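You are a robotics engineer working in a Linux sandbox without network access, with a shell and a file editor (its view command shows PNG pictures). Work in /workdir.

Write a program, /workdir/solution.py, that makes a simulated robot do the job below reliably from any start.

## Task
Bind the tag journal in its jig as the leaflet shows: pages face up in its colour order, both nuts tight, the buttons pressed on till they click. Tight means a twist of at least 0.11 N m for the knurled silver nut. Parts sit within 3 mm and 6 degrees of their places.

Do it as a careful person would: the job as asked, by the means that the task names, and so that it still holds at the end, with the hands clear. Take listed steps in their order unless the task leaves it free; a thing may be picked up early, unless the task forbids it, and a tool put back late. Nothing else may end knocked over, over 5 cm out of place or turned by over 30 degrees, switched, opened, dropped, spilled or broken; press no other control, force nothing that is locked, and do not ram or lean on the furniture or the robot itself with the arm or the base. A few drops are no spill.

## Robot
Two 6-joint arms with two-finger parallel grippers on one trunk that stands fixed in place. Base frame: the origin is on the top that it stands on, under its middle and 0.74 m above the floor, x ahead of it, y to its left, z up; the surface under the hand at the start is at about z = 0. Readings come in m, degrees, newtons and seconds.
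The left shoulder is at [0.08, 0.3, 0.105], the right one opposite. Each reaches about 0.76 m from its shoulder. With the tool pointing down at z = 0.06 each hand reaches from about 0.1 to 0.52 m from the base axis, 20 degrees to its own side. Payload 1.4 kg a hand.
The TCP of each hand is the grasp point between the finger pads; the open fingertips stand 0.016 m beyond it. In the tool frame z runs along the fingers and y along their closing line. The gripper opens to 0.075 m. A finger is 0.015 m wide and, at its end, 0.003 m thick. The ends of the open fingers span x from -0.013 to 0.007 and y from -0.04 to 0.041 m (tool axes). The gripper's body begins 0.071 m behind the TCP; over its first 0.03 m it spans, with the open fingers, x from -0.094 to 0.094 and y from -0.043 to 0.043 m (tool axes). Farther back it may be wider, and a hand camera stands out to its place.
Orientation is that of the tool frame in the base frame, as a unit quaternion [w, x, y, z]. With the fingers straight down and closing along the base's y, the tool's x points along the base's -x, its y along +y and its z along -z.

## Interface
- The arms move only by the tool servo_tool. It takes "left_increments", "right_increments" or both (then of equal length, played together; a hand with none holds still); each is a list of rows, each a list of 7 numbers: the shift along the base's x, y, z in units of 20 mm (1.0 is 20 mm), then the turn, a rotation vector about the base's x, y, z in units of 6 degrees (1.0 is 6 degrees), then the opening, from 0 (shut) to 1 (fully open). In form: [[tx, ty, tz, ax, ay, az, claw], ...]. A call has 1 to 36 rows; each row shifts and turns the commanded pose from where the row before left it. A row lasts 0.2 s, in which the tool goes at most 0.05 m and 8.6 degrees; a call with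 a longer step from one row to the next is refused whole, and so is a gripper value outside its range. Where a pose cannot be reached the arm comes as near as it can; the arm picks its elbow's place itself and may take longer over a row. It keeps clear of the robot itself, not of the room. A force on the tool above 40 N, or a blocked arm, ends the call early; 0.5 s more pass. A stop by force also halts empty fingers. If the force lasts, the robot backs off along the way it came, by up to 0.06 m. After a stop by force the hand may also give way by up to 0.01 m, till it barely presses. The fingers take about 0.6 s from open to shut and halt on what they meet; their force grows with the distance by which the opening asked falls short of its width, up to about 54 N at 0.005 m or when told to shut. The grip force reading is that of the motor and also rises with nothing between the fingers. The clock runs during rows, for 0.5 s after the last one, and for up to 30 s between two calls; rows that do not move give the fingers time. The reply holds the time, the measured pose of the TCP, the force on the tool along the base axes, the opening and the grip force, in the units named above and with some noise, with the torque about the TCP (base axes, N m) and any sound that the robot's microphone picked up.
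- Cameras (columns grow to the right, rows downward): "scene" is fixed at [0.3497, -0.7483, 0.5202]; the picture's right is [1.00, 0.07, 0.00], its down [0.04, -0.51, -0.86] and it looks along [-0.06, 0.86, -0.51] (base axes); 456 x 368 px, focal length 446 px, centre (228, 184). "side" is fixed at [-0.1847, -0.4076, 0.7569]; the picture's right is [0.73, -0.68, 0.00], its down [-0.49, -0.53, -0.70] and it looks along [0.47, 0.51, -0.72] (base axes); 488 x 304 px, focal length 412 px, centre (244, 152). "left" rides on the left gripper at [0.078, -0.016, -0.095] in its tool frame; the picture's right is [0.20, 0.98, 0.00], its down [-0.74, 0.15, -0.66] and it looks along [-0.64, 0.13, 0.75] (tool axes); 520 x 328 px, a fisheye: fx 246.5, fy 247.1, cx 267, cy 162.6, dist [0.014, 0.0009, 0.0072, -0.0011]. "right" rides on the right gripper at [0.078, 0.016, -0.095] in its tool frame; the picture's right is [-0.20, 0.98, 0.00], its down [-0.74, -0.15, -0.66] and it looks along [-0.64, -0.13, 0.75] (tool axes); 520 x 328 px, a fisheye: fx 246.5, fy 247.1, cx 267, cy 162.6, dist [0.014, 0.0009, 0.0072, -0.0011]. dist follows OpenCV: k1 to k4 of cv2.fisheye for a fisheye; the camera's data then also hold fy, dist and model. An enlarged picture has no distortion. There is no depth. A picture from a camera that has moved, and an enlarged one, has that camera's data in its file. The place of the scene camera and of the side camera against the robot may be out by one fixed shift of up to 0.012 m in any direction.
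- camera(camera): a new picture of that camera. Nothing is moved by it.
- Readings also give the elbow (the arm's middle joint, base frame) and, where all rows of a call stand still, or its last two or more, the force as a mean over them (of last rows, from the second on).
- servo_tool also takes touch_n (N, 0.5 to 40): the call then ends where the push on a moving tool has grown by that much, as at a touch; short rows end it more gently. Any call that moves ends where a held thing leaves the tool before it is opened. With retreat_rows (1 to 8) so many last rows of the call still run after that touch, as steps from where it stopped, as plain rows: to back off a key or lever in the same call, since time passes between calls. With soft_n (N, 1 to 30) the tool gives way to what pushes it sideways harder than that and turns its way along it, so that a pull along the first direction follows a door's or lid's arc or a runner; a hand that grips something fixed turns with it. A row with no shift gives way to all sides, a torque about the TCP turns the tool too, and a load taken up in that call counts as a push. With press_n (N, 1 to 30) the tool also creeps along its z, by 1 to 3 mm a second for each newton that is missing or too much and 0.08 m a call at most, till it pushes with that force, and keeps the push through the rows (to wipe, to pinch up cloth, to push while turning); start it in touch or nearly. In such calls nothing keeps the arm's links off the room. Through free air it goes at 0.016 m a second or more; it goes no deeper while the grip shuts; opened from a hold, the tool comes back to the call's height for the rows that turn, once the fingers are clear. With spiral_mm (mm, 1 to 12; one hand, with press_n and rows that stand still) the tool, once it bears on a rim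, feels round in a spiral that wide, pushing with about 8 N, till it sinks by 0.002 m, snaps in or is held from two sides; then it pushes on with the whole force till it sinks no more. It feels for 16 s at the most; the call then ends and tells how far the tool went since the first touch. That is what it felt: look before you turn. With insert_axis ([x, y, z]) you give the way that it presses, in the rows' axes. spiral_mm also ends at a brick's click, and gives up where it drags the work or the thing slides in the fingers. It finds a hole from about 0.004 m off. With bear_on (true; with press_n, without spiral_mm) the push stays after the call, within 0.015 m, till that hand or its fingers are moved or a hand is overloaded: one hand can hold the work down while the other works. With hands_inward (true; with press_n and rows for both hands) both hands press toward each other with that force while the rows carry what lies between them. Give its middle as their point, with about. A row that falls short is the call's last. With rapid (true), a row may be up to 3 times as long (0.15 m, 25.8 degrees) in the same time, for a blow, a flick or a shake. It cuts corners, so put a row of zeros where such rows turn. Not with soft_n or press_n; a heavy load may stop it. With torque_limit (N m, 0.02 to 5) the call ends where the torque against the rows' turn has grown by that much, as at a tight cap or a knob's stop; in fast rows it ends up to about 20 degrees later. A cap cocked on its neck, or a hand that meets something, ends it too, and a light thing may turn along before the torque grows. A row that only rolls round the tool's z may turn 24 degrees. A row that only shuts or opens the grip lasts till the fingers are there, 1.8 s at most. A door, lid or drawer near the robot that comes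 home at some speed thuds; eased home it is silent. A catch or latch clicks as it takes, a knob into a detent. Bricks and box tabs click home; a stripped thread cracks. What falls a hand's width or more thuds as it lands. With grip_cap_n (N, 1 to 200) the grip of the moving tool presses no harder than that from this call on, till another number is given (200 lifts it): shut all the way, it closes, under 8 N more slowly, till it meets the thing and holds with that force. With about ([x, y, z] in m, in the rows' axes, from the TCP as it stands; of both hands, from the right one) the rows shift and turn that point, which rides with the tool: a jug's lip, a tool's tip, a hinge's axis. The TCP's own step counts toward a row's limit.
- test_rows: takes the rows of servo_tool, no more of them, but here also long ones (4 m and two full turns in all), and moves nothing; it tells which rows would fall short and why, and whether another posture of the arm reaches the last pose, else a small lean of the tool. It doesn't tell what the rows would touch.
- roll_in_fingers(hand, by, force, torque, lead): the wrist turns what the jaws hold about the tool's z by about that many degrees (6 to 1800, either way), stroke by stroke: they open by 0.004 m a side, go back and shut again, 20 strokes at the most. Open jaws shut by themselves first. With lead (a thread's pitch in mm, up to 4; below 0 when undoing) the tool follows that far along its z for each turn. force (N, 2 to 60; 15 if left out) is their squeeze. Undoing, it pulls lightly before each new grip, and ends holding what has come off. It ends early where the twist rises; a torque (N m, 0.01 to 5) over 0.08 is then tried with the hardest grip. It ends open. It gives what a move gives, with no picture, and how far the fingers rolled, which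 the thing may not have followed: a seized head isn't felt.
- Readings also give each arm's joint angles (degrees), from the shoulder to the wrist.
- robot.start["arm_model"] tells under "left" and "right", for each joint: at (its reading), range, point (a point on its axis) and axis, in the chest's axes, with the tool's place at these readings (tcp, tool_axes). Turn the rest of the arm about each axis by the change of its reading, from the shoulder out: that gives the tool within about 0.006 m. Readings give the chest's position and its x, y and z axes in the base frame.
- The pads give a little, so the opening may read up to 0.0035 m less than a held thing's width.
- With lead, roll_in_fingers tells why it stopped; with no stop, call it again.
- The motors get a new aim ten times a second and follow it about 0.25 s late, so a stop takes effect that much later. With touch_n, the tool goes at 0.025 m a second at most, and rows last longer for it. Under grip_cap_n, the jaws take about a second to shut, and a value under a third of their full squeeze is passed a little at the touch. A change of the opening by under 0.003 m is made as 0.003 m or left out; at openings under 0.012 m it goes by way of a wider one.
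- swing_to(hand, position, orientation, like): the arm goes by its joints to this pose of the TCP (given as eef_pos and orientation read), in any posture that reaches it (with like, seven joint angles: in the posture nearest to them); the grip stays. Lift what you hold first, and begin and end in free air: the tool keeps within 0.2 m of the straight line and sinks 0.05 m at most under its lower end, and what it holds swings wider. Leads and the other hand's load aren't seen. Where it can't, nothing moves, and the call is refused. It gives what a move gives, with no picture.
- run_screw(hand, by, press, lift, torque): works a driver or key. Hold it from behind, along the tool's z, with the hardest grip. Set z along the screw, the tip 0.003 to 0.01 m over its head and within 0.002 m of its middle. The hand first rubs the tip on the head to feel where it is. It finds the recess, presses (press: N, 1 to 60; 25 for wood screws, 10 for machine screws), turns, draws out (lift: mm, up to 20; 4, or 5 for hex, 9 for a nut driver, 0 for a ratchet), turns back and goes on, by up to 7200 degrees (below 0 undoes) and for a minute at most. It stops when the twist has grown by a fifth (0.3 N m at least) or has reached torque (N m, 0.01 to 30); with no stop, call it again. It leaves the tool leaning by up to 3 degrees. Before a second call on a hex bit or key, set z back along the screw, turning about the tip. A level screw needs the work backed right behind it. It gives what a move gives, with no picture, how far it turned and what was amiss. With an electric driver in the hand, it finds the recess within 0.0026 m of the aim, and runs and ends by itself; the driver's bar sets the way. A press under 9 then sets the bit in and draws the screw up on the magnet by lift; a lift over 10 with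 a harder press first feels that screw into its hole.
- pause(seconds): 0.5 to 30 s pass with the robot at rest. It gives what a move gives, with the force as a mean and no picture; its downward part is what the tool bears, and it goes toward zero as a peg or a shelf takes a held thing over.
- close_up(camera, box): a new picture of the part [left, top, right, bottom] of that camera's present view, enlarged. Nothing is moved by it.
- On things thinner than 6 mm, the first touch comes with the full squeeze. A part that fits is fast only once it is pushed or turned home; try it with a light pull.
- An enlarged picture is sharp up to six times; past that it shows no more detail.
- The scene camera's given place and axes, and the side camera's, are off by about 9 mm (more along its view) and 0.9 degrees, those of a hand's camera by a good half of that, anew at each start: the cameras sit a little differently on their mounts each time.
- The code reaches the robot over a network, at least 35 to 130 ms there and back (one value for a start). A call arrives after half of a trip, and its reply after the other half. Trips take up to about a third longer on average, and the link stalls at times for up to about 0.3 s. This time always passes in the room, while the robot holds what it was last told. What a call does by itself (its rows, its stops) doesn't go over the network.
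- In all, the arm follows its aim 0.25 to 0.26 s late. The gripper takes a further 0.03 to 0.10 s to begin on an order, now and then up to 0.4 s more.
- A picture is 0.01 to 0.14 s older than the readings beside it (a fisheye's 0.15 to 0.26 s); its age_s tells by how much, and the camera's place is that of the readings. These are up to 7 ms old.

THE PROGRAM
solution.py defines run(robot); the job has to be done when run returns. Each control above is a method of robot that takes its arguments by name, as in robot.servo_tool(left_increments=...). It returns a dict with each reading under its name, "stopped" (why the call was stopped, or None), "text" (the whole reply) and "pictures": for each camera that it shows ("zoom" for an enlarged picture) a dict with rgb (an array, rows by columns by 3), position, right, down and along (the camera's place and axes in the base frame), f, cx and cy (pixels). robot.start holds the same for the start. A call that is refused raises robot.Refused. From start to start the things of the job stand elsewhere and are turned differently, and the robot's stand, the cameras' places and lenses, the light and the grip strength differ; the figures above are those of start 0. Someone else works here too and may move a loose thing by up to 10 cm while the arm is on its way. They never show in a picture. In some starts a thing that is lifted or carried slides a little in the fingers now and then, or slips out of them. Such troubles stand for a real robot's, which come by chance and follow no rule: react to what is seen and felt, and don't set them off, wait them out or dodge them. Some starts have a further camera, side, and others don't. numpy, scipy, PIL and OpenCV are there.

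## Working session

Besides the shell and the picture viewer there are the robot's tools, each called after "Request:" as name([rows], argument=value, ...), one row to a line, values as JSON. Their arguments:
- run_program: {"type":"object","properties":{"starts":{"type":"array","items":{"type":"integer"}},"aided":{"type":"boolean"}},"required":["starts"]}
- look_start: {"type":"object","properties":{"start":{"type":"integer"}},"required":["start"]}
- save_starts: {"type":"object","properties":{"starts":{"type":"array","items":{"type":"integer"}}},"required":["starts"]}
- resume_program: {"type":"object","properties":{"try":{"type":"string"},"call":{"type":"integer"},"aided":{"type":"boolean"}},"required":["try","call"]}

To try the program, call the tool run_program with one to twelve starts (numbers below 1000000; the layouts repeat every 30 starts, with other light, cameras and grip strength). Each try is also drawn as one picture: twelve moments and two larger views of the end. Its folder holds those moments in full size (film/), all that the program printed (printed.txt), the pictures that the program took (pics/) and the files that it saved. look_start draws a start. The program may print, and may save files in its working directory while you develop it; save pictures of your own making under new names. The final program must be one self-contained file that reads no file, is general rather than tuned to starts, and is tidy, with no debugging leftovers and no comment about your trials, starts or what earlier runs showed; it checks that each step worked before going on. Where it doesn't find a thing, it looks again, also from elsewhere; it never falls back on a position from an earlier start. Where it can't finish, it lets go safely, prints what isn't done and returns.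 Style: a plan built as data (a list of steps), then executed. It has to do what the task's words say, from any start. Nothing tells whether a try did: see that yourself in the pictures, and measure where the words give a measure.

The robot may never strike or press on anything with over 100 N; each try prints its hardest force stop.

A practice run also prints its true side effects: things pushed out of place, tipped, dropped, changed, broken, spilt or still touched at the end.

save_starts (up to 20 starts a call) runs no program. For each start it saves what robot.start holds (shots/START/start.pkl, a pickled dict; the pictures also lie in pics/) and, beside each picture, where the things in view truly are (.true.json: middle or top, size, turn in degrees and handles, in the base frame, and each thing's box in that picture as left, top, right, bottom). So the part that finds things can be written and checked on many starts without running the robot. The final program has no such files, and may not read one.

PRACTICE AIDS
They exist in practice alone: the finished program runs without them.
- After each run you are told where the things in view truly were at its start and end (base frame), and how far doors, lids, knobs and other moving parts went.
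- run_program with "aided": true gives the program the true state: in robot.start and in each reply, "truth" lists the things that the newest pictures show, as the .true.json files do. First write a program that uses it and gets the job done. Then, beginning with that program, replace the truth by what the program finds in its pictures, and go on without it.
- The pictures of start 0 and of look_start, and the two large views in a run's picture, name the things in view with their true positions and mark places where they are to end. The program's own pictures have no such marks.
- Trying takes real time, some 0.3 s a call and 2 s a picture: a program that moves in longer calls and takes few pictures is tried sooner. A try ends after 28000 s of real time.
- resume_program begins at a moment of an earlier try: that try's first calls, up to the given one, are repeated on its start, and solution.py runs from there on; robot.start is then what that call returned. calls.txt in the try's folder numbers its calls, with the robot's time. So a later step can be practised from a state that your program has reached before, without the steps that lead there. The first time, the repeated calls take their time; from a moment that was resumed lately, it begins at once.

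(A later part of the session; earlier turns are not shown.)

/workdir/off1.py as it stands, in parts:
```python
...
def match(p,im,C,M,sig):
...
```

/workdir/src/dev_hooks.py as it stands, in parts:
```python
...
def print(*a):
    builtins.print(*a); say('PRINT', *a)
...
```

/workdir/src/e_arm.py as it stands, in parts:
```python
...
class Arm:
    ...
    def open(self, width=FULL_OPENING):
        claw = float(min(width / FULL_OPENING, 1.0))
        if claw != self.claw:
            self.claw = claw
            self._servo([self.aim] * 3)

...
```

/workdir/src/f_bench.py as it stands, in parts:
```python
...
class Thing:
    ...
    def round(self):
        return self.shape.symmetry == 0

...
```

```bash
cd /workdir; cat src/d_belief.py
```

```text
# ---------------------------------------------------------------- what is known, and how well

class Belief:
    """One Kalman filter over the errors of both arms' geometry and of all things' poses.

    Each owner has a block of the state and a method correct(step). A linear function of the
    state is given as its slopes: a list of (owner, matrix).
    """

    def __init__(self):
        self.covariance = np.zeros((0, 0))
        self.blocks = {}

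    def renew(self, owner, covariance, kept=0.0):
        """Keeps only that share of the owner's error, and adds a fresh one."""
        if owner not in self.blocks:
            self.blocks[owner] = len(self.covariance) + np.arange(len(covariance))
            self.covariance = np.pad(self.covariance, (0, len(covariance)))
        block = self.blocks[owner]
        self.covariance[:, block] *= kept
        self.covariance.T[:, block] *= kept
        self.covariance[np.ix_(block, block)] += covariance

    def recast(self, owner, slopes):
        """The owner's error is from now on this function of the state."""
        change = np.eye(len(self.covariance))
        change[self.blocks[owner]] = self._matrix(slopes)
        self.covariance = change @ self.covariance @ change.T

    def drop(self, owner):
        block = self.blocks.pop(owner)
        self.covariance = np.delete(np.delete(self.covariance, block, 0), block, 1)
        self.blocks = {other: rows - len(block) * (rows > block[0]) for other, rows in self.blocks.items()}

    def _matrix(self, slopes):
        matrix = np.zeros((len(slopes[0][1]), len(self.covariance)))
        for owner, slope in slopes:
            matrix[:, self.blocks[owner]] += slope
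        return matrix

    def doubt(self, slopes):
        matrix = self._matrix(slopes)
        return matrix @ self.covariance @ matrix.T

    def surprise(self, slopes, residual, noise):
        return residual @ np.linalg.solve(self.doubt(slopes) + noise, residual)

    def amend(self, slopes, residual, noise):
        """Corrects the owners but leaves the doubt as it is. Returns the gain."""
        gain = np.linalg.solve(self.doubt(slopes) + noise, self._matrix(slopes) @ self.covariance).T
        for owner, block in self.blocks.items():
            owner.correct(gain[block] @ residual)
        return gain

    def learn(self, slopes, residual, noise):
        gain = self.amend(slopes, residual, noise)
        rest = np.eye(len(gain)) - gain @ self._matrix(slopes)
        self.covariance = rest @ self.covariance @ rest.T + gain @ noise @ gain.T


def through(matrix, slopes):
    return [(owner, matrix @ slope) for owner, slope in slopes]


class Geometry:
    """Where an arm's tool and camera truly are, given the pose that its motors report."""

    OFFSET, PLAY, SAG, FOOT, MOUNT = (slice(6 * i, 6 * i + 6) for i in range(5))
    PLAY_SIZE = np.array([0.05, 0.07, 0.08, 0.12, 0.12, 0.12]) * DEG

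    def __init__(self, chain, belief, read, camera):
        self.chain, self.belief = chain, belief
        self.offset, self.play = np.zeros(6), np.zeros(6)
        self.sag = np.array([0, 0.04, 0.1, 0.45, 0.3, 0]) * DEG
        self.foot = pose(chain.points[0])
        self.drawn_mount = self.mount = inverse(read) @ camera
        self.read, self.joints = read, chain.joints_for(read)
        lens = rotated(self.mount[:3, :3])
        belief.renew(self, block_diag(
            np.diag(np.array([0.7, 0.7, 1, 1.6, 1.8, 1.8]) * DEG) ** 2,
            np.diag(self.PLAY_SIZE) ** 2,
            np.diag(np.array([0, 0.1, 0.2, 0.4, 0.4, 0]) * DEG) ** 2,
            spread(4 * MM, 0.7 * DEG),
            lens @ spread(np.array([3.5, 3.5, 7]) * MM, 0.4 * DEG) @ lens.T))

    def correct(self, step):
        self.offset += step[self.OFFSET]
        self.play += step[self.PLAY]
        self.sag += step[self.SAG]
        self.foot = nudged(self.foot, step[self.FOOT])
        self.mount = nudged(self.mount, step[self.MOUNT])

    def follow(self, read):
        """Takes a new reading. The farther the joints have gone, the less is known of their play."""
        joints = self.chain.joints_for(read)
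        kept = np.ones(30)
        kept[self.PLAY] = np.exp(-np.linalg.norm(joints - self.joints) / (25 * DEG))
        self.play *= kept[self.PLAY]
        self.belief.renew(self, np.diag((1 - kept ** 2) * np.tile(self.PLAY_SIZE, 5) ** 2), kept)
        self.read, self.joints = read, joints

    def _true(self, joints):
        loads = self.chain.forward(joints)[2]
        T, slopes, _ = self.chain.forward(joints + self.offset + self.play + self.sag * loads)
        T = self.foot @ shifted(T, -self.chain.points[0])
        return T, np.hstack([slopes, slopes, slopes * loads, carried(T[:3, 3] - self.foot[:3, 3]), np.zeros((6, 6))])

    @property
    def tool(self):
        return self._true(self.joints)[0]

    @property
    def camera(self):
        return self.tool @ self.mount

    def slopes(self, place):
        """Of the pose of something that the tool carries at this place."""
        tool, matrix = self._true(self.joints)
        return [(self, carried(place - tool[:3, 3]) @ matrix)]

    def camera_slopes(self, place):
        """Of the pose of something that is fixed to the camera at this place."""
        tool, matrix = self.tool, np.zeros((6, 30))
        matrix[:, self.MOUNT] = carried(place - (tool @ self.mount)[:3, 3]) @ rotated(tool[:3, :3])
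        return self.slopes(place) + [(self, matrix)]

    def reading_for(self, goal, rounds=3):
        """The pose that the motors report when the tool truly is at the goal."""
        read = goal
        for _ in range(rounds):
            read = nudged(read, between(self._true(self.chain.joints_for(read))[0], goal))
        return read
```

```bash
cd /workdir; grep -v "servo\|identify None" runs/042_start256/trace.txt | awk -F'[][]' '$2>=28 && $2<=135' | sed -E 's/ +/ /g' | cut -c1-150
```

```text
[32] obs l spacer True q100 sh1.00 chi0 [ 0.0 0.0 0.1 -0.4 -0.2 0.1] at [221.1 -48.8 19.5] T[12,-27,-2] y-90 t0
[32] identify spacer [220.4 -51.4 16.2] [1.0, 1.0, 1.0] T[12,-27,-2] y-90 t0
[40] wide l black page False q70 sh0.74 chi26 [-22.1 -28.5 0.1 -3.2 4.3 0.0] at [246.6 152.8 32.2] T[-4,-4,-17] y-90 t0
[40] wide l teal page True q94 sh0.77 chi3 [ 2.9 1.0 6.2 -0.1 0.2 -0.0] at [319.2 137.1 11.5] T[18,11,3] y-90 t0
[40] wide l spacer True q98 sh1.00 chi2 [ 5.7 -0.7 2.4 -0.0 -0.6 0.4] at [217.3 -28.2 14.5] T[16,8,3] y-90 t0
[42] obs l spacer True q96 sh1.00 chi1 [-0.6 1.0 0.8 0.1 0.3 -0.3] at [216.5 -85.1 16.8] T[17,9,1] y-90 t0
[42] identify spacer [219.1 -88.7 12.5] [0.97, 0.96, 0.96] T[17,9,1] y-90 t0
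[54] obs r jig True q85 sh0.97 chi0 [-0.0 -0.0 0.0 -0.0 0.0 -0.0] at [ 343.7 -162.7 13.0] L 
[54] identify jig [ 344.5 -159.4 5.3] [0.85, 0.85] 
[55] obs r yellow page True q90 sh1.00 chi0 [-0.0 -0.3 0.2 -0.0 0.0 -0.0] at [328.4 1.5 17.1] L T[8,-3,0] y-90 t0
[55] identify yellow page [329.4 6.0 15.6] [0.9, 0.89] T[8,-3,0] y-90 t0
[56] obs r spacer True q100 sh0.83 chi0 [ 0.0 -0.1 0.1 -0.0 -0.0 -0.0] at [ 229.3 -188.0 17.0] L T[4,0,0] y-90 t0
[56] identify spacer [ 228.6 -185.9 13.0] [1.0, 1.0, 1.0] T[4,0,0] y-90 t0
[57] obs r spacer True q100 sh1.00 chi0 [ 0.0 -0.0 0.1 0.2 -0.1 -0.0] at [ 230.9 -243.9 17.0] L T[2,0,0] y-90 t0
[57] identify spacer [ 230.5 -243.1 14.0] [1.0, 1.0, 1.0] T[2,0,0] y-90 t0
[64] wide r spacer True q89 sh1.00 chi18 [ 12.2 -46.5 2.4 -2.1 -1.8 0.6] at [225.0 -49.9 14.8] T[8,-26,3] y-90 t0
[64] wide r spacer True q93 sh1.00 chi8 [ 3.6 -3.1 -6.6 1.3 1.2 0.4] at [ 218.5 -101.5 16.1] T[14,25,1] y-90 t0
[64] wide r yellow page True q92 sh1.00 chi6 [-5.6 2.0 -1.6 0.0 0.3 0.1] at [325.0 27.4 17.0] L T[12,-29,0] y-90 t0
[70] wide r black page False q49 sh0.74 chi22 [-6.8 9.2 5.5 0.9 0.0 1.0] at [239.3 150.7 25.5] T[5,-2,-9] y-90 t0
[70] wide r teal page False q40 sh1.00 chi8 [-3.3 -3.5 1.9 -1.3 -0.7 0.5] at [328.5 123.9 6.5] T[10,24,8] y-90 t0
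[70] wide r purple page False q51 sh0.92 chi18 [ 0.9 -10.9 8.4 0.6 -1.4 -1.6] at [424.2 117.5 1.8] T[10,31,12] y-90 t0
[70] wide r yellow page True q92 sh0.67 chi5 [-1.4 2.5 0.6 0.2 -0.0 0.0] at [323.5 25.9 17.0] L T[14,-27,0] y-90 t0
[71] obs r cream page True q81 sh1.00 chi0 [ 0.0 0.0 0.0 0.0 -0.0 0.0] at [421.2 28.8 14.4] T[11,-30,3] y-90 t0
[71] identify cream page [421.7 29.4 13.6] [0.81, 0.81] T[11,-30,3] y-90 t0
[72] obs r spacer True q100 sh1.00 chi0 [ 0.0 -0.0 0.0 0.1 -0.0 -0.0] at [219.3 5.4 17.1] L T[14,-25,0] y-90 t0
[72] identify spacer [218.2 6.3 16.7] [1.0, 1.0, 1.0] T[14,-25,0] y-90 t0
[74] wide r spacer True q93 sh1.00 chi10 [12.7 -8.5 0.6 -0.9 -0.2 -0.3] at [ 221.8 -112.8 18.0] T[11,-19,0] y-90 t0
[74] wide r jig False q74 sh0.68 chi3 [ 1.3 -0.1 -2.4 0.1 0.7 -0.0] at [ 337.0 -145.4 12.9] L 
[74] wide r spacer True q96 sh1.00 chi2 [ 1.7 0.0 -1.1 0.0 0.1 0.0] at [ 223.0 -168.8 17.0] L T[10,-19,0] y-90 t0
[74] wide r spacer True q97 sh1.00 chi1 [ 1.0 -0.4 -1.3 0.1 0.2 0.0] at [ 224.1 -225.1 17.0] L T[9,-19,0] y-90 t0
[74] wide r spacer True q96 sh1.00 chi1 [ 0.6 0.3 -1.5 -0.2 0.2 -0.0] at [221.0 -1.8 17.0] L T[12,-18,0] y-90 t0
[75] obs r spacer True q100 sh1.00 chi0 [-0.4 0.4 0.5 0.1 0.2 -0.2] at [ 226.5 -281.5 16.9] L T[6,-18,1] y-90 t0
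[75] identify spacer [ 228.7 -284.2 12.2] [1.0, 1.0, 1.0] T[6,-18,1] y-90 t0
[76] obs r brass bar True q95 sh1.00 chi0 [-0.4 0.6 0.5 0.1 0.1 -0.2] at [ 228.5 -362.7 16.8] L T[4,-17,0] y-90 t0
[76] identify brass bar [ 231.1 -366.4 12.1] [0.96, 0.95, 0.95] T[4,-17,0] y-90 t0
[78] wide r jig True q85 sh1.00 chi2 [ 0.4 1.8 -1.5 0.1 -0.1 -0.0] at [ 339.2 -146.1 12.9] L 
[78] wide r brass bar True q92 sh1.00 chi2 [-1.1 0.6 0.1 -0.0 0.0 -0.1] at [ 228.2 -362.3 16.9] L T[5,-18,0] y-90 t0
[79] obs r pink page True q93 sh1.00 chi0 [ 0.0 0.0 -0.0 0.0 -0.0 0.0] at [ 332.0 -321.6 17.1] L T[5,-20,0] y-90 t0
[79] identify pink page [ 332.3 -321.7 17.6] [0.93, 0.93] T[5,-20,0] y-90 t0
[80] obs r red cover True q97 sh1.00 chi0 [-0.0 -0.0 0.0 -0.0 0.0 -0.0] at [ 426.6 -320.1 17.1] L T[6,-21,3] y-90 t0
[80] identify red cover [ 428.1 -319.7 15.7] [0.97, 0.97] T[6,-21,3] y-90 t0
[81] obs r nut True q87 sh1.00 chi0 [-0.0 0.0 -0.1 0.8 0.2 -1.2] at [ 171.0 -340.0 4.2] T[7,-17,1] y-20 t39
[81] identify nut [ 168.9 -339.5 6.5] [0.87, 0.87, 0.61] T[7,-17,1] y-20 t39
[84] wide r jig True q94 sh0.79 chi2 [ 0.5 0.7 -1.2 0.2 0.1 -0.0] at [ 338.8 -146.7 12.8] L 
[84] wide r pink page True q91 sh0.97 chi0 [-0.3 -0.3 0.3 -0.0 -0.0 -0.0] at [ 331.4 -321.8 17.1] L T[6,-20,0] y-90 t0
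[85] obs r cream button True q99 sh1.00 chi0 [ 0.0 0.0 -0.0 0.1 -0.1 0.2] at [ 356.7 -471.8 9.1] L 
[85] identify cream button [ 360.7 -473.8 6.5] [0.99, 0.99, 0.99] 
[89] obs r teal button True q96 sh1.00 chi0 [-0.1 0.2 0.3 0.1 -0.0 0.3] at [ 396.2 -564.7 9.7] 
[89] identify teal button [ 398.5 -566.7 6.5] [0.96, 0.96, 0.95] 
[90] obs r nut True q89 sh1.00 chi0 [-0.3 -0.4 -0.6 -0.1 -0.2 -0.0] at [ 169.7 -569.3 -0.1] L T[3,-17,1] y9 t0
[90] identify nut [ 176.5 -560.7 6.5] [0.89, 0.89, 0.88] T[3,-17,1] y9 t0
[90] STATE 90 (1, 'find the parts')
[90] STEP thread the black page on the posts
[90] WAY black page [241.4 88.8 28.7] [-1.7 2.2 56.9] right cost 32 z [ 2.0 7.7 -56.4] x [-0.0 -1.0] op 74 
[94] wide r teal page False q51 sh0.61 chi11 [-2.6 4.3 6.8 1.1 -1.2 0.6] at [331.1 113.7 4.7] T[8,35,9] y-90 t0
[95] obs r black page False q34/24/25 sh0.62 chi32/15/10 [-12.8 1.0 -8.5 -0.0 2.3 2.0] at [243.0 142.1 24.2] T[2,6,-9] y-90 t0
[99] obs r black page True q98 sh0.68 chi0 [-0.0 -0.0 0.0 -0.0 -0.0 -0.0] at [229.6 167.9 17.0] L T[12,-19,0] y-90 t0
[99] identify black page [229.7 167.9 15.5] [0.98, 0.98] T[12,-19,0] y-90 t0
[99] WAY black page [230.5 114.4 19.6] [ 0.0 0.1 57.0] right cost 37 z [ -0.2 9.8 -56.1] x [ 0.0 -1.0] op 74 
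[103] obs r black page True q98 sh0.50 chi2 [-0.6 -0.0 0.7 0.1 0.0 0.0] at [229.3 167.8 17.1] L T[13,-19,0] y-90 t0
[105] obs r black page True q88 sh0.71 chi1 [-0.5 -0.4 -0.1 -0.0 -0.0 -0.1] at [228.9 167.4 17.1] L T[13,-19,0] y-90 t0
[107] obs r black page True q81/84/82 sh0.72 chi2/0/0 [-0.6 0.0 0.3 0.1 0.0 0.1] at [228.6 167.4 17.1] L T[13,-19,0] y-90 t0
[111] obs r black page True q81/81/81 sh0.68 chi3/1/0 [-1.5 -0.3 -0.1 0.1 -0.5 0.9] at [ 1.9 0.8 13.4] T[14,-19,1] y-89 t1
[113] obs r black page True q86/83/83 sh0.32 chi1/0/0 [-0.0 -0.2 0.1 0.0 0.4 -0.0] at [ 2.0 0.8 13.4] T[7,-20,1] y-91 t1
[113] obs r jig True q100 sh0.10 chi0 [ 0.1 0.1 0.0 0.0 -0.0 0.0] at [ 338.8 -146.7 12.8] L 
[113] obs r posts True q88 sh0.49 chi0 [-0.1 -0.3 -0.1 -0.0 0.0 0.0] at [ 338.8 -146.8 12.8] 
[115] obs r black page True q84/83/82 sh0.52 chi0/0/0 [-0.0 -0.0 -0.0 -0.1 0.1 0.1] at [ 2.0 0.8 13.8] T[8,-21,1] y-90 t0
[115] obs r jig True q96 sh0.14 chi1 [-0.4 0.3 0.1 0.1 0.1 0.1] at [ 338.8 -146.6 12.8] L 
[115] obs r posts None
[117] obs r black page True q87/86/86 sh0.51 chi0/0/0 [-0.0 -0.0 0.1 0.0 0.3 0.0] at [ 2.0 0.9 13.6] T[8,-20,1] y-90 t0
[117] obs r jig True q98 sh0.14 chi0 [ 0.1 0.0 -0.1 -0.0 -0.0 0.0] at [ 338.8 -146.6 12.8] L 
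[117] obs r posts None
[119] obs r black page True q87/87/87 sh0.51 chi0/0/0 [-0.0 -0.1 0.0 -0.1 0.0 0.0] at [ 2.0 0.9 13.6] T[9,-21,0] y-90 t0
[119] obs r jig True q99 sh0.14 chi1 [-0.2 -0.0 0.1 0.0 0.0 0.0] at [ 338.8 -146.6 12.8] L 
[119] obs r posts None
[122] SINKS black page True from [-0.4 0.2 2.4] to [ 0.3 -0.5 -3.8]
[127] obs r black page True q91 sh0.49 chi2 [-0.2 0.6 0.7 -0.8 0.4 -0.0] at [ 338.6 -146.3 13.3] T[9,-20,0] y-90 t0
[127] SEATED black page [-0.2 0.4 0.5 -0.8 0.3 -0.0]
[127] STATE 127 (2, 'thread the black page on the posts')
[127] STEP thread the spacer on the posts
[127] WAY spacer [221.4 -2.0 18.5] [-0.0 -0.1 57.0] right cost 6 z [ 0.0 0.1 -57.0] x [ 0.0 -1.0] op 74 
[130] wide r purple page False q47 sh1.00 chi6 [-0.0 4.0 9.6 1.4 -1.1 0.5] at [426.4 106.4 -0.6] T[8,42,14] y-90 t0
[130] wide r spacer True q96 sh1.00 chi6 [-0.2 -1.4 0.9 0.3 -0.4 1.1] at [223.7 -55.4 14.8] T[9,-21,3] y-90 t0
[130] wide r yellow page True q94 sh1.00 chi5 [ 0.6 2.1 -1.2 0.0 -0.0 0.2] at [326.6 20.6 16.9] L T[10,-22,1] y-90 t0
[130] wide r cream page True q86 sh0.99 chi6 [-3.6 -1.9 3.6 0.2 -0.1 -0.0] at [424.2 24.2 14.1] T[8,-26,3] y-90 t0
[130] wide r spacer True q96 sh1.00 chi1 [ 0.1 0.5 -0.1 0.0 -0.0 -0.0] at [222.2 -0.0 17.1] L T[11,-20,0] y-90 t0
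[131] obs r spacer True q100 sh1.00 chi2 [-0.1 0.2 0.1 0.3 0.0 0.0] at [222.2 0.1 17.1] L T[11,-20,0] y-90 t0
[133] obs r spacer True q100 sh1.00 chi2 [ 0.3 -0.3 -0.3 0.3 0.1 -0.0] at [222.3 0.0 17.1] L T[11,-20,0] y-90 t0
[135] obs r spacer True q100 sh1.00 chi7 [ 0.7 -0.4 0.1 0.3 0.1 -0.1] at [222.6 -0.1 17.0] L T[10,-20,0] y-90 t0
```

```bash
cd /workdir
cat > off69.py <<'E'
import glob,re,numpy as np,collections
rows=collections.defaultdict(list)
for f in sorted(glob.glob('runs/03[0-8]_*/trace.txt')+glob.glob('runs/042_*/trace.txt')):
    for l in open(f):
        m=re.match(r'\[(\d+)\]\s+(wide|obs) (\w) (.+?) True q\S+ sh\S+ chi(\S*) \[([^\]]*)\].*?(T\[.*?\])?( y\S+ t\S+)?\s*$',l)
        if m:
            d=np.array(m[6].split(),float); k=m[4] if m[4] in('spacer','brass bar','jig','nut','fingers','posts','stud') else 'button' if 'button' in m[4] else 'tag'
            rows[m[2],k].append((np.hypot(*d[:2]),f.split('/')[1],m[1],m[3],m[5],d[:3].tolist(),m[7]))
for k,v in sorted(rows.items()):
    s=np.array([r[0] for r in v]); print(k,len(v),'>10:',(s>10).sum(),'>15:',(s>15).sum(),'>20:',(s>20).sum(),'>28:',(s>28).sum())
    for r in sorted(v,reverse=True)[:(14 if k[1]=='spacer' and k[0]=='wide' else 4)]:
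        if r[0]>14: print('    ',round(r[0]),*r[1:])
E
python off69.py
```

```text
('obs', 'brass bar') 705 >10: 0 >15: 0 >20: 0 >28: 0
('obs', 'button') 1417 >10: 0 >15: 0 >20: 0 >28: 0
('obs', 'jig') 7749 >10: 0 >15: 0 >20: 0 >28: 0
('obs', 'nut') 4848 >10: 0 >15: 0 >20: 0 >28: 0
('obs', 'posts') 4638 >10: 0 >15: 0 >20: 0 >28: 0
('obs', 'spacer') 4313 >10: 0 >15: 0 >20: 0 >28: 0
('obs', 'stud') 158 >10: 0 >15: 0 >20: 0 >28: 0
('obs', 'tag') 5883 >10: 0 >15: 0 >20: 0 >28: 0
('wide', 'brass bar') 501 >10: 3 >15: 0 >20: 0 >28: 0
('wide', 'jig') 489 >10: 23 >15: 15 >20: 6 >28: 1
     30 038_start226 47 r 9 [29.2, -4.6, 0.7] None
     27 033_start188 48 r 8 [-2.2, 26.7, 8.2] None
     24 042_start248 45 r 7 [1.0, 24.1, 9.3] None
     21 031_start140 36 r 7 [-13.8, -15.6, 6.6] None
('wide', 'spacer') 2588 >10: 12 >15: 3 >20: 1 >28: 1
     48 042_start256 64 r 18 [12.2, -46.5, 2.4] T[8,-26,3]
     15 034_start198 36 l 4 [7.9, 13.2, -2.0] T[-2,-11,1]
     15 042_start256 74 r 10 [12.7, -8.5, 0.6] T[11,-19,0]
     15 038_start227 59 r 10 [14.8, -0.5, -2.5] T[4,0,0]
     14 035_start198 35 l 3 [6.5, 12.6, -0.3] T[-1,-8,-1]
('wide', 'tag') 2157 >10: 38 >15: 18 >20: 6 >28: 0
     24 031_start178 43 r 5 [-20.0, -13.0, -7.3] T[-1,-3,1]
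     24 031_start163 40 r 11 [-19.3, 13.5, 2.6] T[-1,-7,0]
     21 042_start247 37 r 9 [-8.4, 19.4, 1.6] T[2,-3,0]
     21 031_start144 40 r 5 [15.8, 13.2, 9.1] T[14,0,0]
```

```bash
cd /workdir; cat src/c_vision.py
```

```text
# ---------------------------------------------------------------- fitting shapes to pictures

def sampled(image, pixels):
    """The image's values at any array of pixel positions."""
    flat = np.clip(pixels, -9, 9999).astype(np.float32).reshape(-1, pixels.shape[-2], 2)
    return cv2.remap(image, flat, None, cv2.INTER_LINEAR).reshape(pixels.shape[:-1] + image.shape[2:])


def toned(rgb):
    """A smoothed picture in which dark edges count about as much as bright ones."""
    return cv2.GaussianBlur(20 * np.sqrt(rgb.astype(np.float32) + 15), (0, 0), 0.8)


def edge_field(image, faint=5.0):
    """For each pixel the edge's strength (0 to 1) as a vector of twice its angle."""
    gx, gy = cv2.Sobel(image, -1, 1, 0, scale=1 / 8), cv2.Sobel(image, -1, 0, 1, scale=1 / 8)
    xx, yy, xy = (gx * gx).sum(2), (gy * gy).sum(2), (gx * gy).sum(2)
    return np.dstack([xx - yy, 2 * xy]) / (xx + yy + faint ** 2)[..., None]


def doubled(normals):
    return np.stack([normals[..., 0] ** 2 - normals[..., 1] ** 2, 2 * normals[..., 0] * normals[..., 1]], -1)


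def spread(shift, angle):
    """A pose's covariance from its standard deviations (one or three each)."""
    return np.diag(np.r_[np.broadcast_to(shift, 3), np.broadcast_to(angle, 3)] ** 2)


def deepened(covariance, sight, share):
    """The covariance with more doubt along the line of sight."""
    return covariance + np.pad(np.outer(sight, sight), (0, 3)) * share ** 2


def carried(offset):
    """Turns a pose's step into the step of a frame fixed to it at that offset (outer axes)."""
    matrix = np.eye(6)
    matrix[:3, 3:] = np.cross(offset, np.eye(3))
    return matrix


def rotated(rotation):
    return np.kron(np.eye(2), rotation)


def support(matched, normals, weights):
    """The share of the edges that is matched; less where those that run one way are all but missing."""
    found, due = (normals.T @ (normals * w[:, None]) + 2 * np.eye(2) for w in (matched * weights, weights))
    return min(np.average(matched, weights=weights), 1.5 * np.linalg.eigvals(np.linalg.solve(due, found)).real.min())


Sighting = namedtuple("Sighting", "pose information pull quality share")


class View:
    """A picture with the place of its camera and the solids that may stand in the way."""

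    def __init__(self, picture, camera, blockers):
        self.picture, self.camera, self.blockers = picture, camera, blockers
        self.eye = camera[:3, 3]

    def project(self, points):
        return self.picture.project(apply(inverse(self.camera), points))

    def sees(self, points):
        clear = self.picture.shows(self.project(points), 3)
        for shape, T in self.blockers:
            clear &= ~shape.hides(apply(inverse(T), points), apply(inverse(T), self.eye), 0.7 * MM)
        return clear

    def colour(self, points, share=1.0):
        """The middling colour at that share of the points which is most vivid."""
        points = points[self.sees(points)]
        if len(points) < 4:
            return None
        colours = sampled(self.picture.rgb, self.project(points))
        chroma = np.ptp(colours, axis=1)
        return np.median(colours[chroma >= np.quantile(chroma, 1 - share)], axis=0)

    def _trace(self, samples, T):
        """Pixels and normals of the samples, and how the pixels move with a step of the pose."""
        points = apply(T, samples[:, :3])
        pixels = self.project(points)
        slope = np.stack([self.project(points + axis * 1e-5) - pixels for axis in np.eye(3)], -1) / 1e-5
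        along = unit(np.einsum("nij,nj->ni", slope, samples[:, 3:6] @ T[:3, :3].T) + 1e-9)
        motion = np.concatenate([slope, np.cross((points - T[:3, 3])[:, None], slope)], -1)
        return pixels, np.c_[-along[:, 1], along[:, 0]], motion

    def _glares(self, shape, T):
        dark, bright = np.percentile(sampled(self.picture.rgb, self.project(apply(T, shape.decal))), (10, 90), axis=0)
        return dark.min() > 115 and bright.min() > 165 and (bright - dark).max() < shape.least_contrast

    def _visible(self, shape, T):
        glaring = shape.decal is not None and self._glares(shape, T)
        samples = shape.edges(apply(inverse(T), self.eye), glaring)
        clear = self.sees(apply(T, samples[:, :3]))
        return samples[clear], samples[clear, 7].sum() / max(samples[:, 7].sum(), 1)

    def _search(self, samples, T, covariance):
        """The best pose on a grid along the three ways in which the doubt moves the edges most."""
        samples = samples[::1 + len(samples) // 130]
        pixels, normals, motion = self._trace(samples, T)
        root = np.linalg.cholesky(covariance + 1e-14 * np.eye(6))
        across = np.einsum("ni,nij->nj", normals, motion) @ root
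        _, sizes, ways = np.linalg.svd(across / np.sqrt(len(across)), full_matrices=False)
        pitch = max(1.0, sizes[0] / 10, np.prod(sizes[:2]) ** (1 / 2) / 8, np.prod(sizes[:3]) ** (1 / 3) / 3.2)
        counts = (3 * sizes[:3] / pitch).astype(int)
        grid = np.array(list(itertools.product(*[range(-n, n + 1) for n in counts]))) * pitch / sizes[:3]
        grid = grid[np.linalg.norm(grid, axis=1) < 3.3]
        shifts = np.einsum("nij,kj->kni", motion, grid @ ways[:3] @ root.T)
        field = cv2.GaussianBlur(self.picture.field, (0, 0), pitch)
        weights = doubled(normals) * (0.4 + 0.6 * samples[:, 7:])
        scores = (sampled(field, pixels + shifts) * weights).sum((1, 2)) * (1 - 0.015 * (grid ** 2).sum(1))
        return nudged(T, grid[scores.argmax()] @ ways[:3] @ root.T), min(8.0, max(1.5 * pitch, 1.5 * sizes[3], 2.0))

    def _nearest_edges(self, pixels, normals, reach):
        """Offset, strength (0 to 1) and sign of the likeliest edge along each normal."""
        offsets = np.arange(-int(2.5 * reach + 2), int(2.5 * reach + 2) + 0.1, 0.5)
        line = pixels[:, None] + normals[:, None] * offsets[:, None]
        along = np.c_[normals[:, 1], -normals[:, 0]][:, None]
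        lanes = np.array([sampled(self.picture.toned, line + along * k) for k in (-1, 0, 1)])
        change = (lanes[:, :, 2:] - lanes[:, :, :-2]).mean(0)
        size = np.linalg.norm(change, axis=2)
        skew = np.linalg.norm(lanes[2] - lanes[0], axis=2)[:, 2:-2] / 2
        before, here, after, offsets = size[:, :-2], size[:, 1:-1], size[:, 2:], offsets[2:-2]
        faint = np.maximum(4.0, 0.3 * size.max(1, keepdims=True))
        strength = ((here >= before) & (here > after)) * here ** 2 / (here ** 2 + faint ** 2 + 6 * skew ** 2)
        best = np.arange(len(pixels)), (strength * np.exp(-0.5 * (offsets / reach) ** 2)).argmax(1)
        fine = 0.25 * (before - after)[best] / np.minimum((before - 2 * here + after)[best], -1e-6)
        return offsets[best[1]] + np.clip(fine, -0.5, 0.5), strength[best], np.tanh(change[:, 1:-1][best].sum(1) / 30)

    def fit(self, shape, start, covariance):
        """Lays the shape's edges on the picture's, near the start pose. None if too little is in view."""
        samples, share = self._visible(shape, start)
        if samples[:, 7].sum() < 12:
            return None
        T, reach = self._search(samples, start, covariance)
        prior = np.linalg.inv(covariance + 1e-14 * np.eye(6))
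        for stage in (0, 0, 1, 1, 2, 2, 3, 3, 3):
            if stage != 2:
                samples, share = self._visible(shape, T)
            if samples[:, 7].sum() < 12:
                return None
            pixels, normals, motion = self._trace(samples, T)
            scale = np.median(np.linalg.norm(motion[:, :, :3], axis=(1, 2))) * MM / np.sqrt(2)
            close = max(0.9, 0.25 * scale)
            width = close * max(reach / close, 1) ** (1 - stage / 3)
            offsets, strength, sign = self._nearest_edges(pixels, normals, width)
            slopes = np.einsum("ni,nij->nj", normals, motion)
            facing = (np.cross(samples[:, 3:6], EZ) * (apply(inverse(T), self.eye) - samples[:, :3])).sum(1) > 0
            wall = np.abs(slopes[:, :3] @ T[:3, 2] * samples[:, 6]) * facing
            blur = np.hypot(0.7 * width, 0.6 * wall * (wall < 4))
            weights = strength * (0.3 + 0.7 * samples[:, 7]) / (1 + (offsets / blur) ** 2) ** 2 / (1.5 * blur) ** 2
            system = np.c_[slopes, sign, np.ones(len(sign))]
            normal = system.T @ (system * weights[:, None]) + np.diag([0] * 6 + [0.3 ** -2, (0.15 * close) ** -2])
            biases = np.c_[np.eye(6), -normal[:6, 6:] @ np.linalg.inv(normal[6:, 6:])]
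            information, pull = biases @ normal[:, :6], biases @ system.T @ (weights * offsets)
            boost = (width / close) ** 2
            step = np.linalg.solve(boost * information + prior, boost * pull - prior @ between(start, T))
            T = nudged(T, step)
        matched = (np.abs(offsets) < 1.7 * blur) * np.minimum(strength / 0.5, 1)
        return Sighting(T, information, pull - information @ step, support(matched, normals, samples[:, 7]), share)

    def from_above(self, height, half=0.32):
        """The edge field of the picture as it falls on a level plane, in 2 mm cells, and their corner."""
        corner = self.eye[:2] + 0.08 * unit(self.camera[:2, 2]) - half
        steps = (np.arange(int(2 * half / MM)) - 0.5) * MM
        points = np.dstack(np.meshgrid(corner[0] + steps, corner[1] + steps, [height]))
        field = edge_field(sampled(self.picture.toned, self.project(points)))
        coarse = points[2::4, 2::4]
        clear = self.sees(coarse.reshape(-1, 3)).reshape(coarse.shape[:2]).astype(np.float32)
        field = cv2.resize(field, None, fx=0.5, fy=0.5, interpolation=cv2.INTER_AREA)
        return field * cv2.erode(cv2.resize(clear, field.shape[:2]), np.ones((3, 3)))[..., None], corner

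    def flat_candidates(self, kind, level):
        """Level poses at which the picture has edges like those of the kind's top, the best first."""
        field, corner = self.from_above(level + kind.height)
        spectrum = fft.fft2(cv2.GaussianBlur(field, (0, 0), 0.9).view(np.complex64)[..., 0])
        samples = kind.shape.samples[kind.shape.samples[:, 7] > 0]
        middle = kind.shape.middle * (1, 1, 0)
        best, yaws = np.zeros(spectrum.shape), np.zeros(spectrum.shape)
        for yaw in np.arange(0, 360 / kind.shape.symmetry, 5 * kind.shape.symmetry) * DEG:
            rotation = turn(EZ * yaw)
            cells = np.round((samples[:, :3] - middle) @ rotation.T / (2 * MM)).astype(int)
            stencil = np.zeros(spectrum.shape, np.complex64)
            np.add.at(stencil, (cells[:, 1], cells[:, 0]), -doubled(samples[:, 3:6] @ rotation.T) @ (1, 1j))
            score = fft.ifft2(spectrum * fft.fft2(stencil).conj()).real / len(samples)
            yaws[score > best], best = yaw, np.maximum(best, score)
        return [flat_pose(*(corner + 2 * MM * np.array([column, row])), level, yaws[row, column]) @ pose(-middle)
                for row, column in peaks(best, 9, 0.14)[:12]]

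    def small_candidates(self, height):
        """Places with edges in all directions within a small patch, or with a large button's rim; the best first."""
        field, corner = self.from_above(height)
        strength = np.linalg.norm(field, axis=2)
        mixed = (cv2.GaussianBlur(strength ** 2, (0, 0), 3)
                 - np.linalg.norm(cv2.GaussianBlur(field * strength[..., None], (0, 0), 3), axis=2))
        offsets = np.dstack(np.meshgrid(*[np.arange(-18, 19, 2) * MM] * 2))
        rim = np.exp(-0.5 * ((np.linalg.norm(offsets, axis=2) - LARGE_BUTTON.width / 2) / (1.2 * MM)) ** 2)
        stencil = doubled(unit(offsets + 1e-9)) * (rim / rim.sum())[..., None]
        ringed = sum(cv2.filter2D(field[..., k], -1, stencil[..., k]) for k in (0, 1))
        return [np.r_[corner + 2 * MM * np.array([column, row]), height]
                for row, column in peaks(np.maximum(mixed, ringed - 0.3), 11, 0.26)]


def peaks(scores, apart, least):
    found = np.argwhere((scores == ndimage.maximum_filter(scores, apart)) & (scores > least))
    return sorted(map(tuple, found), key=lambda cell: -scores[cell])
```

```bash
cd /workdir; for s in 265 295; do n=$(grep "STEP press on the teal" runs/042_start$s/trace.txt | head -1 | sed -E 's/\[([0-9]*)\].*/\1/'); echo "== $s $n"; ./tr.py 042:$s $n..$((n+42)) -w 165 | grep -v " wide \|red cover" | head -52; done
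```

```text
== 265 835
[835] servo l 7 tool [363.8 134.2 93.5] lag [0.9 0.4 -2.4] F [1 0 -2] Mz -0.01 op 28.6 0.1
[835] STATE 835 (21, 'make sure of the second nut')
[835] STEP press on the teal button
[836] servo l 29 tool [271.6 459.0 125.7] lag [1.6 -1.0 0.7] F [1 0 0] Mz 0.04 op 28.6 0.0
[836] WAY teal button [336.3 -186.5 16.6] [1.1 0.9 57.0] right cost 24 z [-1.8 4.0 -56.8] x [-0.1 1.0] op 36 
[838] servo r 37 tool [336.4 -188.3 86.3] lag [-0.4 0.2 0.9] F [0 0 1] Mz 0.02 op 74.9 0.0
[839] servo r 3 tool [336.4 -187.9 86.1] lag [-0.2 0.5 0.3] F [0 0 2] Mz 0.02 op 35.9 0.2
[841] obs r teal button True q90 sh1.00 chi3 [-2.1 2.2 -3.2 0.9 -0.2 -1.4] at [336.3 -184.6 9.1] L 
[842] servo r 9 tool [336.1 -186.0 45.3] lag [-0.6 0.6 -0.5] F [-1 -1 2] Mz 0.01 op 35.9 0.0
[843] obs r teal button True q100 sh1.00 chi1 [-0.2 -0.3 0.6 0.5 0.4 -1.1] at [336.3 -184.8 9.1] L 
[844] servo r 10 tool [337.3 -187.7 30.4] lag [0.5 -1.0 0.6] F [0 0 2] Mz 0.01 op 35.9 0.1
[845] obs r teal button True q100 sh1.00 chi3 [0.3 -0.6 -0.0 1.4 0.6 -1.2] at [336.4 -185.0 9.1] L 
[846] servo r 4 tool [336.1 -187.2 27.0] lag [-0.8 -0.2 -0.9] F [-1 0 1] Mz -0.04 op 35.9 0.0
[847] servo r 5 200 tool [336.7 -187.5 26.6] lag [0.2 -0.4 -0.8] F [3 1 1] Mz -0.01 op 16.4 57.0
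[848] servo r 7 tool [337.9 -187.6 53.3] lag [1.3 -0.1 -1.3] F [1 0 -3] Mz -0.03 op 16.4 57.1
[849] obs r teal button True q100 sh0.99 chi0 [0.7 -0.1 -0.0 0.6 0.3 -0.7] at [1.1 1.1 17.5] 
[851] servo r 42 tool [329.1 83.0 86.2] lag [-1.3 -1.2 -1.1] F [4 8 2] Mz 0.0 op 16.4 56.9
[852] obs r teal button True q99 sh0.99 chi0 [-0.1 0.0 -0.1 0.0 -0.5 -0.6] at [1.0 1.1 17.5] 
[852] obs r stud True q93 sh1.00 chi3 [-1.5 -0.5 -1.9 -0.1 -1.2 0.0] at [343.6 79.4 51.1] 
[853] servo r 5 tool [342.4 81.1 83.1] lag [0.5 -0.1 0.8] F [-1 -1 0] Mz 0.0 op 16.4 57.1
[854] obs r teal button True q99 sh0.99 chi0 [-0.1 0.1 -0.3 0.2 -0.6 -0.4] at [1.1 1.0 16.4] 
[854] obs r stud None
[855] servo r 7 tool [340.8 80.6 77.9] lag [-1.1 -0.6 -0.6] F [1 2 0] Mz -0.01 op 16.4 57.5
[856] obs r teal button True q99 sh0.99 chi0 [-0.1 0.0 -0.1 0.2 -0.5 -0.4] at [1.0 1.0 16.3] 
[856] obs r stud None
[857] servo r 5 tool [342.8 82.3 78.2] lag [1.1 1.1 1.8] F [2 3 2] Mz -0.02 op 16.4 56.7
[858] obs r teal button True q98 sh0.99 chi0 [-0.1 0.1 -0.2 0.2 -0.4 -0.3] at [0.9 1.0 16.6] 
[858] obs r stud None
[859] servo r 5 tool [342.0 80.3 74.2] lag [0.5 -0.9 -1.5] F [4 7 2] Mz -0.04 op 16.4 57.4
[860] servo r 5 tool [341.6 80.9 72.3] lag [0.4 -0.7 -0.9] F [3 6 1] Mz 0.05 op 16.4 57.4
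[861] servo r 5 tool [342.1 81.8 72.3] lag [0.9 0.1 1.6] F [-3 -7 -2] Mz 0.05 op 16.4 56.8
[862] servo r 5 tool [341.9 81.0 70.4] lag [1.1 -0.2 2.2] F [4 6 4] Mz 0.03 op 16.4 56.9
[863] servo r 5 tool [343.1 80.1 70.0] lag [2.6 -1.2 4.3] F [3 6 7] Mz 0.01 op 16.4 57.2
[864] servo r 5 tool [343.4 80.4 68.6] lag [3.8 -1.5 5.5] F [2 5 10] Mz 0.0 op 16.4 56.6
[865] servo r 5 tool [343.5 80.8 68.4] lag [5.1 -1.5 7.8] F [0 2 9] Mz -0.02 op 16.4 56.8
[865] SINKS teal button True from [1.4 0.8 5.3] to [2.0 -0.4 -5.3]
[866] servo r 5 tool [344.0 81.0 68.4] lag [6.8 -1.5 9.8] F [1 3 12] Mz -0.02 op 16.4 57.1
[867] servo r 5 tool [344.1 81.1 68.1] lag [8.4 -1.3 11.5] F [0 0 12] Mz -0.05 op 16.4 57.3
[868] servo r 5 tool [344.3 81.1 67.5] lag [10.2 -1.3 12.9] F [-3 -4 12] Mz -0.03 op 16.4 57.1
[869] servo r 5 tool [344.3 80.9 67.4] lag [11.9 -1.4 14.8] F [0 2 16] Mz 0.0 op 16.4 57.4
[870] servo r 5 tool [345.1 80.4 66.4] lag [14.4 -2.0 15.9] F [-2 -2 14] Mz -0.01 op 16.4 57.2
[871] servo r 5 tool [344.5 81.8 65.3] lag [15.9 -1.0 16.8] F [0 -1 16] Mz 0.0 op 16.4 56.9
[872] servo r 5 tool [346.2 81.1 62.8] lag [19.5 -1.1 16.3] F [2 1 15] Mz -0.05 op 16.4 57.1
[873] servo r 6 tool [346.0 81.2 62.3] lag [22.1 -1.0 17.8] F [0 -3 16] Mz 0.0 op 16.4 56.8
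[874] servo r 6 tool [345.7 81.2 62.2] lag [24.5 -0.9 19.6] F [-1 -4 16] Mz -0.02 op 16.4 56.7
[875] servo r 6 tool [345.8 81.3 61.7] lag [27.2 -0.6 21.1] F [2 0 20] Mz -0.04 op 16.4 57.1
[876] servo r 6 tool [345.6 81.9 61.3] lag [29.5 0.1 22.8] F [1 -3 19] Mz 0.02 op 16.4 57.6
[877] servo r 6 tool [345.1 81.3 60.4] lag [31.5 0.1 23.8] F [1 -3 20] Mz -0.07 op 16.4 57.0
== 295 782
[782] servo l 7 tool [362.6 132.1 94.9] lag [0.4 -0.6 -1.0] F [-1 1 -2] Mz -0.01 op 29.0 0.0
[782] STATE 782 (21, 'make sure of the second nut')
[782] STEP press on the teal button
[783] servo l 29 tool [271.0 459.5 124.7] lag [1.0 -0.5 -0.3] F [4 2 1] Mz 0.03 op 29.0 0.0
[783] WAY teal button [335.1 -186.9 16.0] [1.0 0.6 57.0] right cost 32 z [-2.5 4.1 -56.8] x [-0.3 1.0] op 36 
[784] servo r 35 tool [336.0 -188.2 86.1] lag [0.1 0.6 1.4] F [0 -1 2] Mz 0.04 op 74.9 0.0
[785] servo r 3 tool [335.9 -187.8 85.6] lag [-0.1 0.7 0.2] F [-2 -1 0] Mz 0.0 op 36.0 0.0
[787] obs r teal button True q97 sh1.00 chi2 [-0.9 3.0 -2.4 0.8 -0.5 -1.1] at [336.0 -184.8 9.0] L 
[788] servo r 9 tool [337.0 -187.7 46.0] lag [0.2 -1.1 0.3] F [0 0 2] Mz 0.04 op 36.0 0.1
[789] obs r teal button True q100 sh1.00 chi1 [-0.5 -0.5 0.1 0.6 0.3 -1.0] at [336.0 -184.9 9.0] L 
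[790] servo r 11 tool [336.7 -187.4 29.3] lag [-0.1 -0.6 -0.4] F [0 0 2] Mz 0.01 op 36.0 0.0
[791] obs r teal button True q100 sh1.00 chi1 [-0.2 -0.2 0.4 1.2 0.3 -0.9] at [336.0 -185.0 9.1] L 
[792] servo r 4 tool [337.0 -186.6 27.6] lag [0.1 0.3 -0.2] F [0 0 2] Mz 0.03 op 36.0 0.1
[793] servo r 5 200 tool [337.3 -186.4 26.8] lag [0.3 0.4 -0.9] F [-1 0 0] Mz -0.02 op 16.5 56.9
[794] servo r 7 tool [337.2 -186.3 52.2] lag [-0.1 0.1 -2.7] F [1 0 -2] Mz 0.01 op 16.5 56.7
[795] obs r teal button True q100 sh0.98 chi1 [1.8 0.6 -0.1 0.5 0.2 -0.9] at [0.3 1.5 18.0] 
[797] servo r 40 tool [330.5 85.5 86.6] lag [-1.3 0.2 -1.1] F [3 7 2] Mz -0.06 op 16.5 57.4
[798] obs r teal button True q99 sh0.98 chi0 [0.2 -0.2 0.5 -0.0 -0.4 -0.7] at [0.4 1.5 17.8] 
[798] obs r stud True q87 sh1.00 chi4 [-1.3 -1.2 -1.2 0.0 -1.5 -0.0] at [343.4 78.9 51.0] 
[799] servo r 5 tool [342.3 83.2 83.9] lag [-0.2 2.4 1.7] F [-4 -7 -3] Mz 0.0 op 16.5 56.5
[800] obs r teal button True q99 sh0.98 chi0 [0.0 -0.0 0.1 0.1 -0.6 -0.5] at [0.5 1.4 16.4] 
[800] obs r stud None
[801] servo r 8 tool [343.4 80.5 79.4] lag [1.1 -0.4 1.2] F [1 3 2] Mz -0.03 op 16.5 57.3
[802] obs r teal button True q100 sh0.99 chi0 [0.0 -0.0 0.1 0.2 -0.4 -0.5] at [0.4 1.4 16.3] 
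[802] obs r stud None
[803] servo r 6 tool [343.1 80.4 77.1] lag [0.8 -0.6 0.7] F [-3 -6 -1] Mz -0.07 op 16.5 57.2
[804] obs r teal button True q100 sh0.98 chi0 [0.0 0.0 -0.0 0.1 -0.4 -0.4] at [0.4 1.4 16.5] 
[804] obs r stud None
[805] servo r 5 tool [342.6 81.0 75.7] lag [0.6 -0.1 0.8] F [0 0 1] Mz 0.02 op 16.5 57.5
[806] servo r 5 tool [342.0 80.3 70.6] lag [0.4 -0.7 -1.8] F [2 2 0] Mz -0.01 op 16.5 57.1
[807] servo r 5 tool [342.3 80.4 70.2] lag [0.7 -0.9 0.3] F [4 7 5] Mz 0.0 op 16.5 57.2
[808] servo r 5 tool [342.9 80.1 69.8] lag [1.5 -1.5 2.5] F [2 4 5] Mz 0.01 op 16.5 57.6
[809] servo r 5 tool [342.9 80.3 69.6] lag [2.1 -1.7 4.9] F [2 5 7] Mz 0.05 op 16.5 57.2
[810] servo r 5 tool [343.2 80.5 68.8] lag [3.0 -1.8 6.5] F [-4 -7 3] Mz -0.01 op 16.5 56.9
[810] SINKS teal button True from [1.4 -0.9 4.0] to [1.3 -0.4 -4.7]
[811] servo r 5 tool [343.5 80.4 68.2] lag [3.9 -2.1 8.0] F [-4 -6 6] Mz 0.03 op 16.5 56.6
[812] servo r 5 tool [343.9 80.7 67.9] lag [5.2 -2.0 9.6] F [-4 -5 8] Mz -0.02 op 16.5 56.9
[813] servo r 5 tool [344.0 80.4 67.4] lag [6.5 -2.3 11.2] F [-1 2 14] Mz -0.02 op 16.5 57.5
[814] servo r 5 tool [344.2 80.5 67.2] lag [7.9 -2.4 13.0] F [0 2 16] Mz 0.03 op 16.5 57.4
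[815] servo r 5 tool [344.5 80.6 66.6] lag [9.6 -2.5 14.4] F [0 2 17] Mz 0.0 op 16.5 57.4
[816] servo r 5 tool [345.4 80.5 65.9] lag [12.0 -2.7 15.7] F [0 1 17] Mz -0.02 op 16.2 57.0
[817] servo r 5 tool [346.2 81.2 63.0] lag [14.9 -2.2 14.8] F [2 1 15] Mz -0.02 op 16.5 56.9
[818] servo r 6 tool [346.3 81.1 62.7] lag [17.6 -2.0 16.5] F [1 0 16] Mz -0.01 op 16.5 57.1
[819] servo r 6 tool [345.8 81.0 62.5] lag [19.7 -1.9 18.4] F [2 0 18] Mz -0.01 op 16.5 56.8
[820] servo r 6 tool [345.6 80.9 61.5] lag [21.8 -1.9 19.4] F [2 0 20] Mz -0.03 op 16.5 57.4
[821] servo r 5 tool [345.4 81.2 61.2] lag [23.8 -1.6 21.0] F [2 -2 20] Mz 0.01 op 16.5 56.9
[822] servo r 5 tool [345.3 81.0 60.8] lag [25.8 -1.5 22.6] F [0 -3 21] Mz -0.08 op 16.5 57.4
[823] servo r 5 tool [344.5 80.4 59.5] lag [27.0 -2.0 23.3] F [2 -3 22] Mz -0.08 op 16.5 57.0
[824] servo r 5 tool [345.1 79.9 58.9] lag [29.2 -2.7 24.7] F [0 -3 24] Mz -0.06 op 16.5 56.5
```

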